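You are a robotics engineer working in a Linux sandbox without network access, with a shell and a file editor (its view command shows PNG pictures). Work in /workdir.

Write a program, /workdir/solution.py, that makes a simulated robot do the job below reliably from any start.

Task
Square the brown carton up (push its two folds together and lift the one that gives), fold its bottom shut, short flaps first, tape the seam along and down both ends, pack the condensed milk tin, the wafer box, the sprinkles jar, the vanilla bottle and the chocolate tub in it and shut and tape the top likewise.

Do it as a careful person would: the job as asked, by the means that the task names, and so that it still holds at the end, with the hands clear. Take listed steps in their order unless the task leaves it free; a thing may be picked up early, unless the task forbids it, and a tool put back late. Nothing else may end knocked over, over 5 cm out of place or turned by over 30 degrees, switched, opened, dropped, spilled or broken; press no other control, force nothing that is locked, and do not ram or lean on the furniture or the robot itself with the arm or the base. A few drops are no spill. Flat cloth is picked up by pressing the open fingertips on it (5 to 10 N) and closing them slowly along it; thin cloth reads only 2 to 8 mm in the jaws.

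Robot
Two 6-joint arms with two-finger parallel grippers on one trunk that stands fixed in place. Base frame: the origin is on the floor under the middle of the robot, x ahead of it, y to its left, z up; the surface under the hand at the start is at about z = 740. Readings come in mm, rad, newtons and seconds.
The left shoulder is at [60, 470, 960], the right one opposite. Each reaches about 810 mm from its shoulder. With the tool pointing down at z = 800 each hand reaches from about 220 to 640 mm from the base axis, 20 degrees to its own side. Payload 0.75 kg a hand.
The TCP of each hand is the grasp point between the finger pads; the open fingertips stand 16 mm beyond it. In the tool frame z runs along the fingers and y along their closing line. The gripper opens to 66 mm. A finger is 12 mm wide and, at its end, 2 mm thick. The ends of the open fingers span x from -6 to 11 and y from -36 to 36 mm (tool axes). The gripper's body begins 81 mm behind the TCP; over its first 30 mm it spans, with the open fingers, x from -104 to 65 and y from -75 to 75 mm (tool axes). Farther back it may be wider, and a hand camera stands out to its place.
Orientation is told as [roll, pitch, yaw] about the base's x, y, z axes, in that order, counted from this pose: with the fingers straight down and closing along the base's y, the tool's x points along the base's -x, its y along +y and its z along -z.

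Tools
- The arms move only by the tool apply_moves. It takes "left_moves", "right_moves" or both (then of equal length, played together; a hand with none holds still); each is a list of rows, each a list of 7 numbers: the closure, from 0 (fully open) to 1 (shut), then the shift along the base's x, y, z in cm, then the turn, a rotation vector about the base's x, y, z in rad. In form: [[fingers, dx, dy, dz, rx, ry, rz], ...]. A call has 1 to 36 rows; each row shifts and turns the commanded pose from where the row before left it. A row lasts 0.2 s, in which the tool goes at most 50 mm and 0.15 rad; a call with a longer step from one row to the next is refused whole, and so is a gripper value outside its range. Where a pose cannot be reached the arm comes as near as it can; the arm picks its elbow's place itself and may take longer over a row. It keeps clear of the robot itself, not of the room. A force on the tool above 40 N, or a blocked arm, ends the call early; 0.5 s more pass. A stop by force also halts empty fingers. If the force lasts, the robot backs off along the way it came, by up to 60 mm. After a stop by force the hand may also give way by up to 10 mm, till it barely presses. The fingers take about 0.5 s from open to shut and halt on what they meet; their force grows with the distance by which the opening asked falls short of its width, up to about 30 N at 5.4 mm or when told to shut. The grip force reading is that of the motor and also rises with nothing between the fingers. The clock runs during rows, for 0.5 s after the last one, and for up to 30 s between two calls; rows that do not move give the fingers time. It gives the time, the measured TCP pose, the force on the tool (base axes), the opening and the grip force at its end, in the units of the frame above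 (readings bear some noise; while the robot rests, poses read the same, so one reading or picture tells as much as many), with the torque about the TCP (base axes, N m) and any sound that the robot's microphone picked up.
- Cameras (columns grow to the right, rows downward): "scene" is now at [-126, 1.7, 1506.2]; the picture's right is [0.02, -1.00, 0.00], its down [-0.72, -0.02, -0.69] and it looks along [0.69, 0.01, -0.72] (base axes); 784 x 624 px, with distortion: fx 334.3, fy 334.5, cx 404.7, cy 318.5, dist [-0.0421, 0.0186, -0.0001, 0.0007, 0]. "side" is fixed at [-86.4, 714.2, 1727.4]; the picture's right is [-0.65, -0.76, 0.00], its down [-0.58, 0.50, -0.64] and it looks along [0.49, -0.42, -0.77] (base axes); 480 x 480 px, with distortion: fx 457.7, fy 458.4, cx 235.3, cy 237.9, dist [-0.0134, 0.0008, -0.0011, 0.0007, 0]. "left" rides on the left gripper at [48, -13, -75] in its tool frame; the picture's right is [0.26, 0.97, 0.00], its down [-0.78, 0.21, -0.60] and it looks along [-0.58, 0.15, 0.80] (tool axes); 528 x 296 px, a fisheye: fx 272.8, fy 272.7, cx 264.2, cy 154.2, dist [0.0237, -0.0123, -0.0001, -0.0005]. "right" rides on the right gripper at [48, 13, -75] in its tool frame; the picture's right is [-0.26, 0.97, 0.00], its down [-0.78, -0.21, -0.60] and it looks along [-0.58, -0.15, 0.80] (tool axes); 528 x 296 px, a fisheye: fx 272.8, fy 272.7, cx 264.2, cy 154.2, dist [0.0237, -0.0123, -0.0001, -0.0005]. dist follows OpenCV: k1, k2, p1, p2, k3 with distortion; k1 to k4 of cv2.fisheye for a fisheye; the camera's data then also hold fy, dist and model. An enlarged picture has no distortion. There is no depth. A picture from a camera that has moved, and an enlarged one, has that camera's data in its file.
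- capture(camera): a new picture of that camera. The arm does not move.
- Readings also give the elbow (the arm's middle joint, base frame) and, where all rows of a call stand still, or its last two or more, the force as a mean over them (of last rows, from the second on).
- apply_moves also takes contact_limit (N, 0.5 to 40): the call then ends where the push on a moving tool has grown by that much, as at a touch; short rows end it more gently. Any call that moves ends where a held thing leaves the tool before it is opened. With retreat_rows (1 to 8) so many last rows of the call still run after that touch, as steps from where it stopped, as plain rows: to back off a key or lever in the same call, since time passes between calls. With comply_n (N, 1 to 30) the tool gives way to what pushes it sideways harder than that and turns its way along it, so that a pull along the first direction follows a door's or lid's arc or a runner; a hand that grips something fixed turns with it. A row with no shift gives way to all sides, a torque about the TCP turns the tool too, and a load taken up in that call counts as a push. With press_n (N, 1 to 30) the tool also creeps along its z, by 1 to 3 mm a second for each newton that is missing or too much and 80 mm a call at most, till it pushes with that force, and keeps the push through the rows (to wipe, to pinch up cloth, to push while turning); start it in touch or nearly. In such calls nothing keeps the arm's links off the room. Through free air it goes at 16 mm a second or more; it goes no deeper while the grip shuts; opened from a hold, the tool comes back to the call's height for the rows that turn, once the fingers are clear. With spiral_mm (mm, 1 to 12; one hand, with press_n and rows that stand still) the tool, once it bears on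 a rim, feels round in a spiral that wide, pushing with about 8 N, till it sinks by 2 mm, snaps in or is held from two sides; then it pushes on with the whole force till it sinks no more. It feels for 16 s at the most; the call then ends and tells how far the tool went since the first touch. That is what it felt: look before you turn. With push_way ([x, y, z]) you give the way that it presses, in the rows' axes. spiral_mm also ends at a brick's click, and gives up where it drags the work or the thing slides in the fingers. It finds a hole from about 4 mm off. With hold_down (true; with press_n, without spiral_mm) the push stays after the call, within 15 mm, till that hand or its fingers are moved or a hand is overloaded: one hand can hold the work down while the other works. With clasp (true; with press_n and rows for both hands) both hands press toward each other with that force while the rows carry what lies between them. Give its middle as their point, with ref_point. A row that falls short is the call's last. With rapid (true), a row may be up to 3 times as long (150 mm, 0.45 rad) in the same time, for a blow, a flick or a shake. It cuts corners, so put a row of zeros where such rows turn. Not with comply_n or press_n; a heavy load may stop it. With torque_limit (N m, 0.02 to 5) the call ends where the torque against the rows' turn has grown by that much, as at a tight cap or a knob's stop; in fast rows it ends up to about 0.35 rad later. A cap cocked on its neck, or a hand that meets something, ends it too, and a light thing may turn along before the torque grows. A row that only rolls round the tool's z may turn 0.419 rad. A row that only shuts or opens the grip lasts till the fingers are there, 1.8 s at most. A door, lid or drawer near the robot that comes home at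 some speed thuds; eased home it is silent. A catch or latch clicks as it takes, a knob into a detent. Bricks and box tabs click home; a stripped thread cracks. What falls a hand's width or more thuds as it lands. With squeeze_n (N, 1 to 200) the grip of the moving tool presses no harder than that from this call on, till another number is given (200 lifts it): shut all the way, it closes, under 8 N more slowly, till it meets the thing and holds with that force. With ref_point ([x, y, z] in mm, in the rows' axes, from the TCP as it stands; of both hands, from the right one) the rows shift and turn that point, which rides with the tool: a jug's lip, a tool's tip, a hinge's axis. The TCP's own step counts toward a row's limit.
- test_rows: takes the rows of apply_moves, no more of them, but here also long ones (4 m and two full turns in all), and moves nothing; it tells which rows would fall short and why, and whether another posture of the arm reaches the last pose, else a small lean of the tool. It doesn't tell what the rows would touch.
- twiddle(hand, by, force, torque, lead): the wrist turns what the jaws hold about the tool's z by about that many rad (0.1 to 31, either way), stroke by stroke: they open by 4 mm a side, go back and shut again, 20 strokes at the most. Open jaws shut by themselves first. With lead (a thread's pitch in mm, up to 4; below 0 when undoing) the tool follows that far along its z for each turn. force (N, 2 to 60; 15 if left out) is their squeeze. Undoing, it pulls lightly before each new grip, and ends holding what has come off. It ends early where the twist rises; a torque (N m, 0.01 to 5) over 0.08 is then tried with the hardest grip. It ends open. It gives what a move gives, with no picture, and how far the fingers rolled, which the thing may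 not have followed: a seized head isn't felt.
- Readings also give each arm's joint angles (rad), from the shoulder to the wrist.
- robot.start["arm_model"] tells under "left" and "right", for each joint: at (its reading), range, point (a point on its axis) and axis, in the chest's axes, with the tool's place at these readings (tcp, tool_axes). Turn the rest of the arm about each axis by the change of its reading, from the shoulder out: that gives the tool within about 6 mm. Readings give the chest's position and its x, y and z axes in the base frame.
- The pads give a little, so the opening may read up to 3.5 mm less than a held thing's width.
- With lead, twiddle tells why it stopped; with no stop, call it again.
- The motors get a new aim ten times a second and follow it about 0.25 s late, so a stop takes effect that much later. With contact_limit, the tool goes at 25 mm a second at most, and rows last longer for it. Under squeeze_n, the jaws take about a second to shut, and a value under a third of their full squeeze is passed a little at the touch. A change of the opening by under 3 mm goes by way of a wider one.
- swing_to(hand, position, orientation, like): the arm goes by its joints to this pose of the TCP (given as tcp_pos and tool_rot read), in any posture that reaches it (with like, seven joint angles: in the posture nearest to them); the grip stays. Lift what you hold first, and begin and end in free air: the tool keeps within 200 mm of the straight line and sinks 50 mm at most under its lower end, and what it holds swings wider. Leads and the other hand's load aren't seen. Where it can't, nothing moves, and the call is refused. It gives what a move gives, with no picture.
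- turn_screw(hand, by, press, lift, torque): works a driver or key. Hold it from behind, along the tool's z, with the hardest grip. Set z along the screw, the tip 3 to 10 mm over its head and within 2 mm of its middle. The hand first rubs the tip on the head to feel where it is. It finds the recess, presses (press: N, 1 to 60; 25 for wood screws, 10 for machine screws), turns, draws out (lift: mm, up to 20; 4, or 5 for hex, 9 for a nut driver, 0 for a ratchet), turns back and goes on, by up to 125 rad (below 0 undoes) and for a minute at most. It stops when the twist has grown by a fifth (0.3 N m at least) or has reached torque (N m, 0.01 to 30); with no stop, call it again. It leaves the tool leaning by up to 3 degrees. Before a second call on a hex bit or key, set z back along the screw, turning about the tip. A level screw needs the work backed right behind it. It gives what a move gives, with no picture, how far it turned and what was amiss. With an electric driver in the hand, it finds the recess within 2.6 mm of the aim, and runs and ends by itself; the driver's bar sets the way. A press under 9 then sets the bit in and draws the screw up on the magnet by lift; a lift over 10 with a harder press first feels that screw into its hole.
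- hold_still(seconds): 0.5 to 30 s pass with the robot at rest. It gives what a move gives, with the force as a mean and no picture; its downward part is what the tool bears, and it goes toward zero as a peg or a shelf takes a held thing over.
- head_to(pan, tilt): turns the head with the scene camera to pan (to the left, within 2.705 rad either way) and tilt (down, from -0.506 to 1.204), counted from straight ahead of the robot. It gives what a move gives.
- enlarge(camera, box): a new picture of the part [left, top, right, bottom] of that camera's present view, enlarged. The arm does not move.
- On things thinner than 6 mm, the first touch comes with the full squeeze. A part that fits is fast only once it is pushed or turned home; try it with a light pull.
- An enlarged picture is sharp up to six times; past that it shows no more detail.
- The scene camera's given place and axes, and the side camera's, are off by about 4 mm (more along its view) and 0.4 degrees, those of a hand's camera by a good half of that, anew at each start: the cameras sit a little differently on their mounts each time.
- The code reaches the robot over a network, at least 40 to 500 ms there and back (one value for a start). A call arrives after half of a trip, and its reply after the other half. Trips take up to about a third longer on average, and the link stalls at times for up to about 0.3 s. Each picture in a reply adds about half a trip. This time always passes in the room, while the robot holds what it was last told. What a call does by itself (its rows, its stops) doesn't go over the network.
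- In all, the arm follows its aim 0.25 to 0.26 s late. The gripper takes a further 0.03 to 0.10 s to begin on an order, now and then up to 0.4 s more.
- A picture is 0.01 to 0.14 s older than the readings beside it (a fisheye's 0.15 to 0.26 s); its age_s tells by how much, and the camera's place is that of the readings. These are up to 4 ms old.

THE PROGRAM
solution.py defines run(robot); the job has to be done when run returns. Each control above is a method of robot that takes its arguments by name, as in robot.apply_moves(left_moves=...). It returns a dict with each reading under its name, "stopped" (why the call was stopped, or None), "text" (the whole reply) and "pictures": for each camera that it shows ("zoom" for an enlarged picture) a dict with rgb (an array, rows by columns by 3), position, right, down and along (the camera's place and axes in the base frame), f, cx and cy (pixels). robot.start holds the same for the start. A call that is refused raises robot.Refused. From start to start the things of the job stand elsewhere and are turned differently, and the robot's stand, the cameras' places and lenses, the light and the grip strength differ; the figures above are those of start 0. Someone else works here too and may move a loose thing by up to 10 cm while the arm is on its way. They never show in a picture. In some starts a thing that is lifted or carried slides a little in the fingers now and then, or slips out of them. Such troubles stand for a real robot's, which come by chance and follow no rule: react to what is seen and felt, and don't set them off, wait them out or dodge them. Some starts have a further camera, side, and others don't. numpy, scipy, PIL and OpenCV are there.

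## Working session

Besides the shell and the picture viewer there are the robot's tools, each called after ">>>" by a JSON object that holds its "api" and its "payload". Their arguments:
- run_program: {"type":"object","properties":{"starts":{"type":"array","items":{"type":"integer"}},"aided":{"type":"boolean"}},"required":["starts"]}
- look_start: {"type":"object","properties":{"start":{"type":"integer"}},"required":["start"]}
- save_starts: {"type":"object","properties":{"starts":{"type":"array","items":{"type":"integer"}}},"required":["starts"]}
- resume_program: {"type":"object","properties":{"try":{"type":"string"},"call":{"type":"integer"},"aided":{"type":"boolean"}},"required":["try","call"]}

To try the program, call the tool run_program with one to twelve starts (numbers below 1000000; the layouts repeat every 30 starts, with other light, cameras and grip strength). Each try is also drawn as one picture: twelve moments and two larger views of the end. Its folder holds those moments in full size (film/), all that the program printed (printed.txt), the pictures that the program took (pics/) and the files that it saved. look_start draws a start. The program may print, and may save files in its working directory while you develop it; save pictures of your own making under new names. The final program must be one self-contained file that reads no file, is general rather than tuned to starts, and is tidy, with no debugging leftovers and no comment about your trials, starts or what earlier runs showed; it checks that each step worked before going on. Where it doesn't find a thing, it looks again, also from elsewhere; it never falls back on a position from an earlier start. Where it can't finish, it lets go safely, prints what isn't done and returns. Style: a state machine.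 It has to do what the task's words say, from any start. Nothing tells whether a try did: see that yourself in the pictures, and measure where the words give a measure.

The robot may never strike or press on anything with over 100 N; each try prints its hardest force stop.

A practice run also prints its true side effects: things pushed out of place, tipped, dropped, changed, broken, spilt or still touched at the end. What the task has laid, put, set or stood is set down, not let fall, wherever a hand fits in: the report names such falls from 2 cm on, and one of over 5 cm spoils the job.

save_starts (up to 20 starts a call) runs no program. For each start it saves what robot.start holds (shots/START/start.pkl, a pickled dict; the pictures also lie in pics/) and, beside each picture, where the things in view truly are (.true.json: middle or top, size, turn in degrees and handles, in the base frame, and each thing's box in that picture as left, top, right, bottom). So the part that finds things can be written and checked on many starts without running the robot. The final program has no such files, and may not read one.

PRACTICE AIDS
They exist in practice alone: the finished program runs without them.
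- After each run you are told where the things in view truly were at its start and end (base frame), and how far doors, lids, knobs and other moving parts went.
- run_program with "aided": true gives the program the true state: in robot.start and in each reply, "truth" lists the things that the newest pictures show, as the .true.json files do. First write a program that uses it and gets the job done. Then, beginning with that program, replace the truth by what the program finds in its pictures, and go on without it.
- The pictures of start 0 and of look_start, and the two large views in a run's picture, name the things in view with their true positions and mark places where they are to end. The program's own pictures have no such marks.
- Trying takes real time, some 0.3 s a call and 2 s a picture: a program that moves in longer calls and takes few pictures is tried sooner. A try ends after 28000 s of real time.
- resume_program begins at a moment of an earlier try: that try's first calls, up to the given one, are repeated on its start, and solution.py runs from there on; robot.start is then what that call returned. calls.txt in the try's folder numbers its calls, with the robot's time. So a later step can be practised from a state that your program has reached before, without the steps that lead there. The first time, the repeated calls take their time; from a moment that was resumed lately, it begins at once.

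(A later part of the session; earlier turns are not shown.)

```bash
cd /workdir && cat src/p4.py src/p3z.py
```

```text
# ---------------------------------------------------------------- strokes

ROLLING_YAW = -65


def lying_point(carton, u, v, z):
    """A point over the table, from the middle of a lying carton's lowest wall: u toward its right fold and v toward its top."""
    return (carton.centre + (u - SHORT / 2 * cos(carton.corner)) * carton.a - v * carton.c) * LEVEL + (TABLE + z) * Z


def squaring_strokes(carton, height):
    """For each hand the phases of opening a flat carton; the right fingertip meets its fold at a height."""
    def left(u, z, tilt=24):
        return placed(lying_point(carton, u, -43, z), tool_axes(lean(carton.a, tilt) - 0.15 * carton.c, -carton.a), TIP_EDGE)

    def right(u, z):
        return placed(lying_point(carton, u, -43, z), tool_axes(lean(-carton.a, 23) - 0.2 * carton.c, carton.a), TIP_EDGE)

    def opened(corner):
        slide, push = np.interp(corner, [40, 85], [0, 60]), np.interp(corner, [10, 28, 50], [14, 5, 1])
        radius, tilt = SHORT - np.interp(corner, [20, 50], [0, 1.5]), np.interp(corner, [40, 90], [24, 45])
        extra = np.interp(corner, [20, 50], [height - 10, 0])
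        return (left(slide - LONG / 2 + push - BOARD * sin(corner), 10 * sin(tilt), tilt),
                right(slide + LONG / 2 + radius * cos(corner) - push, BOARD + extra + radius * sin(corner)))

    down = [(left(-111, 70), right(260, 80)), (left(-111, 15), right(260, 20)), (left(-110, 3), right(260, height)), (left(-105, 3), right(254, height))]
    phases = {
        'down': down,
        'push': [(left(-86, 3), right(236, height))] + [opened(corner) for corner in (4, 8, 12)],
        'lift': [opened(corner) for corner in range(16, 41, 4)],
        'open': [opened(corner) for corner in range(44, 97, 4)],
        'ease': [opened(corner) for corner in range(88, 39, -8)],
        'off': [(left(-85, 70, 30), right(250, 130)), (left(-100, 200, 30), right(275, 200))],
        'lower': [opened(corner) for corner in (32, 24, 16, 8, 2)] + down[::-1],
    }
    return {name: dict(zip(SIDES, map(list, zip(*poses)))) for name, poses in phases.items()}


def joined(phases, *names):
    """For each hand one stroke through some phases, or through all."""
    return {side: sum((phases[name][side] for name in names or phases), []) for side in SIDES}


def standing_stroke(tube, target, swivel):
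    """For the right hand the way to pinch an opened carton's upper flap, carry it upright and set it down."""
    def onto(depth, pitch, height):
        R = tool_axes(-tube.c * cos(pitch) - Z * sin(pitch), tube.a) @ turn(Y, -swivel)
        return placed(tube.flap(BACK, 0, FLAP - depth, height, -5), R)

    pinch = [onto(-4, 48, 60), onto(3, 48, 0), onto(27, 36, -6), onto(45, 20, 0)]
    down = [placed(target.flap(BACK, 0, FLAP - 45, along=-5) + height * Z, turn(target.a, tilt) @ leaning(-target.a, swivel))
            for height, tilt in ((35, 10), (15, 5), (0, 2))]
    if tube.c[2] > 0.5:
        pinch = [placed(tube.flap(BACK, tube.flaps[BACK], FLAP - depth, along=-5), leaning(-tube.a, swivel)) for depth in (-60, -10, 20, 45, 30, 10, 10)]
        return pinch + down[1:]
    (p, R), half = pinch[-1], blend(pinch[-1], down[0], 0.4)
    return pinch + [(p + [20, 0, 130], turn(tube.a, 10) @ R), (half[0] * LEVEL + 1010 * Z, half[1])] + down


def finger(point, R, toward):
    """The pose of the open hand that brings to a point the tip of the finger on one side."""
    return (*placed(point, R, [5, np.sign(R[:, 1] @ toward) * 33, 16]), 0)


def clasping(side, centre, yaw, roll, pitch, push):
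    """The pose of a hand that pushes so far into an end wall, rolled about the fingers and pitched down by a share."""
    sign = 1 if side == 'left' else -1
    line = heading(yaw if side == 'left' else ROLLING_YAW)
    R = turn(line, roll) @ tool_axes(sign * line, -sign * Z)
    upper = np.sign(R[2, 1]) if pitch else 0
    point = centre - sign * heading(yaw) * (LONG / 2 + BOARD - push) + 33 * abs(upper) * Z
    return (*placed(point, turn(np.cross(Z, sign * line), pitch * (28 if side == 'left' else 45)) @ R, [5, 33 * upper, 16]), 0)


def centring_strokes(carton, target):
    """For each hand the way to clasp the end walls, shift the carton over the table and let go."""
    start, end = (place.centre + (12.5 if carton.far_flaps else -12.5) * Z for place in (carton, target))
    keys = [(start + 110 * Z, carton.yaw, -30), (start, carton.yaw, -20), (start, carton.yaw, 10),
            (end, target.yaw, 10), (end, target.yaw, -20), (end + 110 * Z, target.yaw, -35)]
    left = [[placed(centre + 25 * Z - heading(yaw) * (LONG / 2 + BOARD - push), leaning(heading(yaw), tilt)) for centre, yaw, push in keys]
            for tilt in (50, 44, 38)]
    return {'left': easiest('left', left), 'right': [clasping('right', centre, yaw, -90, 1, push) for centre, yaw, push in keys]}


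def flipping_strokes(carton, target):
    """For each hand the ways to clasp the end walls, lift, roll the carton over, set it down and let go."""
    middle, yaw = (carton.centre + target.centre) / 2 * LEVEL + [-15, 50, 950], ROLLING_YAW
    start, end = carton.centre - 12.5 * Z, target.centre + 12.5 * Z
    phases = {
        'down': [(start + 110 * Z, carton.yaw, -90, 1, -30), (start, carton.yaw, -90, 1, -20)],
        'clasp': [(start, carton.yaw, -90, 1, 10)],
        'lift': [(start + 50 * Z, (carton.yaw + yaw) / 2, -90, 0.75, 10), (middle, yaw, -90, 0, 10)],
        'roll': [(middle, yaw, roll, 0, 10) for roll in range(-60, 91, 30)],
        'lower': [(end + 90 * Z, (target.yaw + yaw) / 2, 90, 0.75, 10), (end + 25 * Z, target.yaw, 90, 1, 10), (end, target.yaw, 90, 1, 10)],
        'loose': [(end, target.yaw, 90, 1, -20)],
        'off': [(end + 90 * Z, target.yaw, 90, 1, -35)],
    }
    return {name: {side: [clasping(side, *key) for key in keys] for side in SIDES} for name, keys in phases.items()}


def taping_pose(carton, hold, a, c, slant):
    """The tool pose that brings the gun's roller to a point in the plane of the seam, the handle slanting ahead of upright."""
    x, (roller, angle) = -Z * cos(slant) + carton.a * sin(slant), hold
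    return placed(carton.at(a, -3, c), np.column_stack([x, np.cross(-carton.b, x), -carton.b]) @ Gun.hold(angle), roller)


def tip_on_flap(carton, k, R, angle, radius, off, along=0.0):
    return placed(carton.flap(k, angle, radius, off, along), R)


def flap_axes(carton, k, swivel, tilt, roll):
    return leaning(turn(Z, swivel) @ -carton.wall(k)[1], tilt, roll)


def spreading_strokes(carton, flaps):
    """With shut fingers, from inside the carton, each hand bends a flap outward so far that it stays out of the way."""
    hands = {NEAR: (0, 35, 0), FAR: (0, 18, 90), BACK: (40, 38, 180), FRONT: (0, 18, 90)}
    keys = [(0, 120, -32), (0, 50, -30)] + [(angle, 52, np.interp(angle, [-70, -15], [-2, -16])) for angle in range(-15, -131, -15)]
    keys += [(-130, 52, -2), (-90, 52, -14), (-60, 70, -40)]
    return {side: [tip_on_flap(carton, k, flap_axes(carton, k, *hands[k]), *key, -60 * (k >= BACK)) for key in keys] for side, k in zip(SIDES, flaps)}


def raising_strokes(carton, flaps):
    """With shut fingers, from under its edge, each hand brings a spread flap up."""
    hands, strokes = {NEAR: (0, 40, 0), FAR: (-20, 35, -90), BACK: (40, 40, 180), FRONT: (-10, 35, 0)}, {}
    for side, k in zip(SIDES, flaps):
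        rest = carton.flaps[k]
        keys = [(rest, 125, -50), (rest, 110, 20), (rest, 62, 22)]
        keys += [(angle, 60, np.interp(angle, [-60, 0], [16, 3])) for angle in np.linspace(rest + 15, 20, 7)] + [(0, 62, 35), (0, 120, 45)]
        strokes[side] = [tip_on_flap(carton, k, flap_axes(carton, k, *hands[k]), *key, -60 * (k >= BACK)) for key in keys]
    return strokes


def sliding_strokes(carton, target, solids):
    """The places a flat carton passes on its way to a target, and the stroke of each hand that presses on it and drags it there."""
    def places(bulge):
        return [Carton.lying(*(carton.centre + t * (target.centre - carton.centre) + bulge * sin(180 * t))[:2],
                             carton.yaw + t * (target.yaw - carton.yaw)) for t in np.linspace(0, 1, 5)]

    def room(way):
        return min(solid.distance(outline(place)).min() for solid in solids for place in way[1:-1])

    way = max((places(np.array([x, y, 0])) for x in (0, -20) for y in (0, 15, 30)), key=lambda way: min(room(way), 8))
    spots = {'left': [(u, v, tilt) for tilt in (15, 22, 30, 38) for u, v in ((-60, 0), (-75, -40), (-75, -95))],
             'right': [(u, v, tilt) for tilt in (10, 20) for u, v in ((95, 0), (95, 40), (130, 0))]}
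    strokes = {}
    for side in SIDES:
        for u, v, tilt in spots[side]:
            points = [lying_point(place, u, v, 10 if side == 'left' else 13) for place in way]
            R = leaning(points[0] - SHOULDER[side], tilt)
            R = tool_axes(R[:, 2], -X) if side == 'right' else R
            strokes[side] = [placed(point, R) for point in [points[0] + 100 * Z, points[0] + 18 * Z] + points + [points[-1] + 100 * Z]]
            if ease(side, strokes[side])[0] > 15:
                break
    return way, strokes


def outline(carton):
    """Points all over a flat carton."""
    return np.array([lying_point(carton, u, v, 6) for u in np.linspace(-100, 250, 15) for v in np.linspace(-130, 130, 11)])


# The TCP and the tool axes in a good's own axes, the turn with which the hand comes onto the good, and its opening.
Grip = namedtuple('Grip', 'point axes skew opening tilt')


def manners(good, most, cants=(0,)):
    """Tilts of the hand and, for a box, turns against its sides that the closing jaws take out; the plainest first."""
    skews = [(0, 0)] if good.kind.radius else list(itertools.product((0, 13, -13, 26, -26), cants))
    found = [(tilt, *skew) for tilt in (0, 5, 10, 15, 22, 30, 40, 50, 60, 68) if tilt <= most for skew in skews]
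    return sorted(found, key=lambda manner: np.abs(manner) @ [1, 1.2, 2.5])


def grips(good, tilt, swivel, cant):
    ways = range(0, 360, 15) if good.kind.radius else (0, 180)
    for way, roll in itertools.product(ways, (0, 180) if tilt else (0,)):
        axes = leaning(heading(way), tilt, roll)
        point = (good.kind.height / 2 - good.kind.depth) * Z - 3 * axes[:, 0]
        point = point if good.stands else -8 * axes[:, 2] - 3 * axes[:, 0]
        yield Grip(point, axes, turn(Z, swivel) @ turn(X, cant), min(good.kind.width + 22 + abs(swivel) + abs(cant), 66), tilt)


def grip_pose(good, grip):
    return good.centre + good.axes @ grip.point, good.axes @ grip.axes


def taking_stroke(good, grip):
    p, R = grip_pose(good, grip)
    coming = good.axes @ grip.skew @ grip.axes
    return [(p - 50 * coming[:, 2] + 10 * Z, coming), (p, coming), (p + 20 * Z - 3 * coming[:, 2], coming)]


def setting_stroke(good, grip, height=60):
    p, R = grip_pose(good, grip)
    return [(p + height * Z, R), (p + 15 * Z, R), (p, R)]


def carrying_strokes(start, end):
    """Level ways from above one pose to above another, turning either way round; the lowest first."""
    spin = rotvec(end[1] @ start[1].T)
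    for rise, way in itertools.product(range(0, 201, 20), (spin, spin - 2 * np.pi * unit(spin + 1e-9))):
        height = max(start[0][2], end[0][2]) + rise
        yield [((start[0] + t * (end[0] - start[0])) * LEVEL + height * Z, rotation(t * way) @ start[1]) for t in np.linspace(0, 1, 5)]


def held_balls(good, grip):
    """A gripped good as balls in tool axes."""
    kind = good.kind
    radius = kind.radius or kind.half[1]
    centres = np.array([[x * (kind.half[0] - kind.half[1]), 0, z * (kind.height / 2 - radius + 4)] for x in (-1, 1) for z in (-1, 0, 1)])
    return np.column_stack([(centres - grip.point) @ grip.axes, np.full(len(centres), radius + 2)])


def hand_room(side, pose, solids, opening):
    local = hand_balls(side, opening)
    return Balls(pose[0] + local[:, :3] @ pose[1].T, local[:, 3]).clearance(solids)


def gap(good, solids):
    """The least distance of a good's sides from solids."""
    around = heading(np.arange(7.5, 360, 15))
    rim = around * good.kind.radius + np.clip(1.7 * around, -1, 1) * [*good.kind.half, 0]
    points = good.centre + np.vstack([rim + z * good.kind.height * Z for z in (-0.4, 0, 0.5)]) @ good.axes.T
    return min([solid.distance(points).min() for solid in solids], default=np.inf)


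# ---------------------------------------------------------------- the eyes

# Postures in which a hand's camera sees the table from many sides, the hand staying high above it.
OUTLOOKS = np.radians([[2, 20, 88, 52, 74, 117], [37, 33, 79, 46, 47, 95], [65, 29, 67, -9, 85, 97], [43, 26, 76, -15, 69, 36],
                       [67, -13, 125, -42, 60, -112], [77, 14, 94, -44, 74, -117], [42, 39, 53, -22, 62, -128], [20, 27, 72, -1, 82, -124]])
STRIPS = ((120, 560), (-180, 320), (-500, 80), (-740, -260))
TAPE_END = 12, 20, 28, 36, 44
ANYWHERE = grid(range(200, 740, 6), range(-340, 400, 6), [0])


def corners(low, high):
    return np.array(list(itertools.product(*zip(low, high))), float)


def padded(solid, by):
    return Solid(solid.centre, solid.half + by, solid.axes, solid.radius)


class Eyes:
    """Takes pictures and finds the things in them."""

    def __init__(self, robot, arms):
        self.robot, self.arms = robot, arms
        self.mounts = {camera: np.zeros(6) for camera in ('scene', *SIDES)}
        self.scene = self.room = None

    def aim(self):
        self.robot.head_to(pan=0.0, tilt=0.9)
        self.scene = View(self.robot.capture(camera='scene')['pictures']['scene'])

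    def zoom(self, points):
        """An enlarged view of the scene camera that holds some points."""
        pixels = self.scene.project(points)
        box = np.clip([pixels.min(0) - 6, pixels.max(0) + 6], 0, self.scene.size).astype(int).ravel().tolist()
        return View(self.robot.enlarge(camera='scene', box=box)['pictures']['zoom'])

    def strips(self):
        """Enlarged views that together hold the table."""
        return [self.zoom(corners((190, low, TABLE), (730, high, TABLE + 90))) for low, high in STRIPS]

    def shot(self, side):
        """A hand, its joint readings and the view of its camera."""
        self.arms.last = self.robot.hold_still(seconds=0.5)
        return side, self.arms.joints(side) - self.arms[side].offset, View(self.robot.capture(camera=side)['pictures'][side])

    def head_sight(self, view, screens=()):
        return Sight(view.moved(self.mounts['scene']), [*screens, TRUNK[0], *map(self.arms.body, SIDES)])

    def hand_sight(self, side, reading, view, screens=()):
        p, R = forward(side, reading + self.arms[side].offset)[:2]
        fingers = hand_balls(side, self.arms.opening(side))[len(PALM) + 1:]
        view = view.moved(self.mounts[side]).carried(forward(side, reading, NOMINAL), (p, R))
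        return Sight(view, [*screens, Balls(p + fingers[:, :3] @ R.T, fingers[:, 3])])

    def survey(self, shots):
        """Calibrate the arms by the hands' shots, map the room, and find the carton, the tape gun and the goods."""
        views = self.strips()
        rating, flat = find_flat_carton([self.head_sight(view) for view in views])
        if rating < 0.26:
            raise Trouble('the flat carton is not to be seen')
        u, v = (PLAN - lying_point(flat, 0, 0, 0)) @ flat.a, (PLAN - flat.centre) @ flat.c
        table = TableMap(views, PLAN + (np.interp(u, [-100, 50], [7, 12.3]) * (abs(u - 75) < 177) * (abs(v) < 131))[..., None] * Z)
        marked = [(*shot, *marks) for shot in shots for marks in [table.landmarks(shot[2])] if marks]
        mounts, offsets, seats, miss = calibrate(self.scene, marked)
        if miss > 1.2 or min(sum(shot[0] == side for shot in marked) for side in SIDES) < 5:
            raise Trouble('the cameras do not agree on where the hands are')
        self.mounts = mounts
        for side in SIDES:
            self.arms[side].calibrate(offsets[side], seats[side])
        from_head = [self.head_sight(view) for view in views]
        sights = from_head + [self.hand_sight(*shot) for shot in shots]
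        found = {name: find_good(sights, name, ANYWHERE) for name in GOODS}
        found['tape gun'] = find_gun(from_head)
        for name, (rating, _) in found.items():
            if rating < 0.13:
                raise Trouble(f'the {name} is not to be seen')
        gun, goods = found['tape gun'][1], {name: found[name][1] for name in GOODS}
        known = [padded(solid, 4) for solid in gun.solids() + [good.solid() for good in goods.values()]]
        self.room = Room(sights, Solid(flat.centre, [180, 8, 135], flat.axes), known)
        return flat, gun, goods

    def carton(self, expected, reach, corners, play, screens):
        """The carton as it is seen, near where it is expected."""
        points = np.vstack([board_edges(expected.sheared(corner))[0][::7, 0] for corner in (min(corners), max(corners))])
        view = self.zoom(np.vstack([points + (reach + 12) * way for way in (X, -X, Y, -Y, 3 * Z)]))
        rating, carton = fit_carton([self.head_sight(view, screens)], expected, reach, corners, play)
        if rating < 0.15:
            raise Trouble('the carton is not as expected')
        return carton

    def gun(self, expected):
        view = self.zoom(expected.at(corners((-390, -110, 0), (110, 210, 30))))
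        rating, gun = find_gun([self.head_sight(view)])
        if rating < 0.35:
            raise Trouble('the tape gun is not to be seen')
        return gun

    def gun_at_hand(self, gun):
        """The tape gun as the camera of the right hand sees it from above the handle."""
        sight, shape, foot = self.hand_sight(*self.shot('right')), gun_shape(), gun.at(Gun.ROLL) - Gun.HALF_WIDTH * Z
        shape = shape[sight.shows(foot + shape[:, 0] @ gun.axes.T)]
        rating, pose = climb(lambda poses, reach: sight.match(shape, poses, reach), np.r_[foot[:2], gun.yaw], 3, 0.4)
        print('   gun %.2f' % rating, pose - [*foot[:2], gun.yaw], end='')  #D
        if rating < 0.3:
            raise Trouble('the tape gun is not where it was')
        return Gun.by_roll(pose)

    def held_gun(self):
        """How the tape gun sits in the right hand, as the scene camera and that of the left hand see it."""
        p, R = self.arms.pose('right')
        roll = p + R @ Gun.hold(52).T @ (Gun.ROLL - Gun.HANDLE)
        sights = [self.hand_sight(*self.shot('left')), self.head_sight(self.zoom(corners(roll - 130, roll + 100)))]
        rating, hold = fit_held_gun(sights, p, R)
        print('   hold', round(rating, 2), Gun.hold(52) @ hold[0] + Gun.HANDLE, round(hold[1]), end='')  #D
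        if rating < 0.26:
            raise Trouble('the tape gun does not sit well in the hand')
        return hold

    def tape_from_head(self, carton):
        """Tells whether tape is seen all along the seam and down the near end."""
        line = [carton.at(a, 0, BOARD) for a in range(-92, 93, 8)] + [carton.at(-LONG / 2 - BOARD, 0, -c) for c in TAPE_END]
        return shows_tape(self.head_sight(self.zoom(board_edges(carton)[0][:, 0])), np.array(line), carton.b)

    def tape_from_hand(self, carton):
        """Tells whether the camera of the right hand sees tape down the far end."""
        return shows_tape(self.hand_sight(*self.shot('right')), np.array([carton.at(LONG / 2 + BOARD, 0, -c) for c in TAPE_END]), carton.b)

    def again(self, sight, good):
        """A good where it was or, if it has been moved, on the table around there; None if it is not to be seen."""
        spots = good.centre * LEVEL + grid(range(-124, 125, 4), range(-124, 125, 4), [0])
        find = find_good if good.stands else find_fallen
        near = find([sight], good.name, good.centre[None] * LEVEL)
        far = find([sight], good.name, spots[(norm(spots - good.centre * LEVEL) < 9) | (self.room.bare_around(spots) > 5)])
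        print('   again', good.name, '%.2f %.2f' % (near[0], far[0]), near[1].centre - good.centre, far[1].centre - good.centre, file=open('log.txt', 'a'))  #D
        stays = near[0] > max(0.15, 0.7 * far[0]) and norm(near[1].centre - good.centre) < 12
        return near[1] if stays else far[1] if far[0] > 0.22 else None

    def goods(self, goods, screens):
        """The goods as the scene camera sees them now; one that is hidden stays where it was last seen."""
        centres = np.array([good.centre for good in goods.values()])
        sight = self.head_sight(self.zoom(corners(centres.min(0) - [130, 130, 45], centres.max(0) + [130, 130, 45])), screens)
        return {name: self.again(sight, good) or good for name, good in goods.items()}

    def at_hand(self, side, good):
        """A good as the camera of the hand above it sees it, or None."""
        return self.again(self.hand_sight(*self.shot(side)), good)

    def in_carton(self, good):
        """A good that has just been packed, as the camera of the right hand sees it, or None."""
        rating, seen = find_good([self.hand_sight(*self.shot('right'))], good.name, good.centre[None] * LEVEL, FLOOR)
        print('   packed %.2f' % rating, (seen.centre - good.centre)[:2], end='')  #D
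        return seen if rating > 0.17 else None

    def anywhere(self, lost, shots, carton, others):
        """The rating and the place of a lost good, standing or lying, on the table or in the carton, by the head and by shots of the hands."""
        screens = carton.solids() + others
        sights = [self.head_sight(view, screens) for view in self.strips()] + [self.hand_sight(*shot, screens) for shot in shots]
        spots = grid(range(180, 760, 6), range(-420, 500, 6), [0])
        spots = spots[np.min([solid.distance(spots + (TABLE + 30) * Z) for solid in screens], 0) > 12]
        inside = (np.abs((spots - carton.centre) @ carton.axes)[:, :2] < [LONG / 2, SHORT / 2]).all(1) & (carton.c[2] > 0.5)
        places = (spots[~inside & (self.room.distance(spots + (TABLE + 20) * Z) > 0)], TABLE), (spots[inside], FLOOR)
        found = [find(sights, lost, *place) for find in (find_good, find_fallen) for place in places if len(place[0]) > 1]
        print('   anywhere', *['%.2f %s' % (r, g.centre) for r, g in found])  #D
        return max(found, key=lambda choice: choice[0])
```

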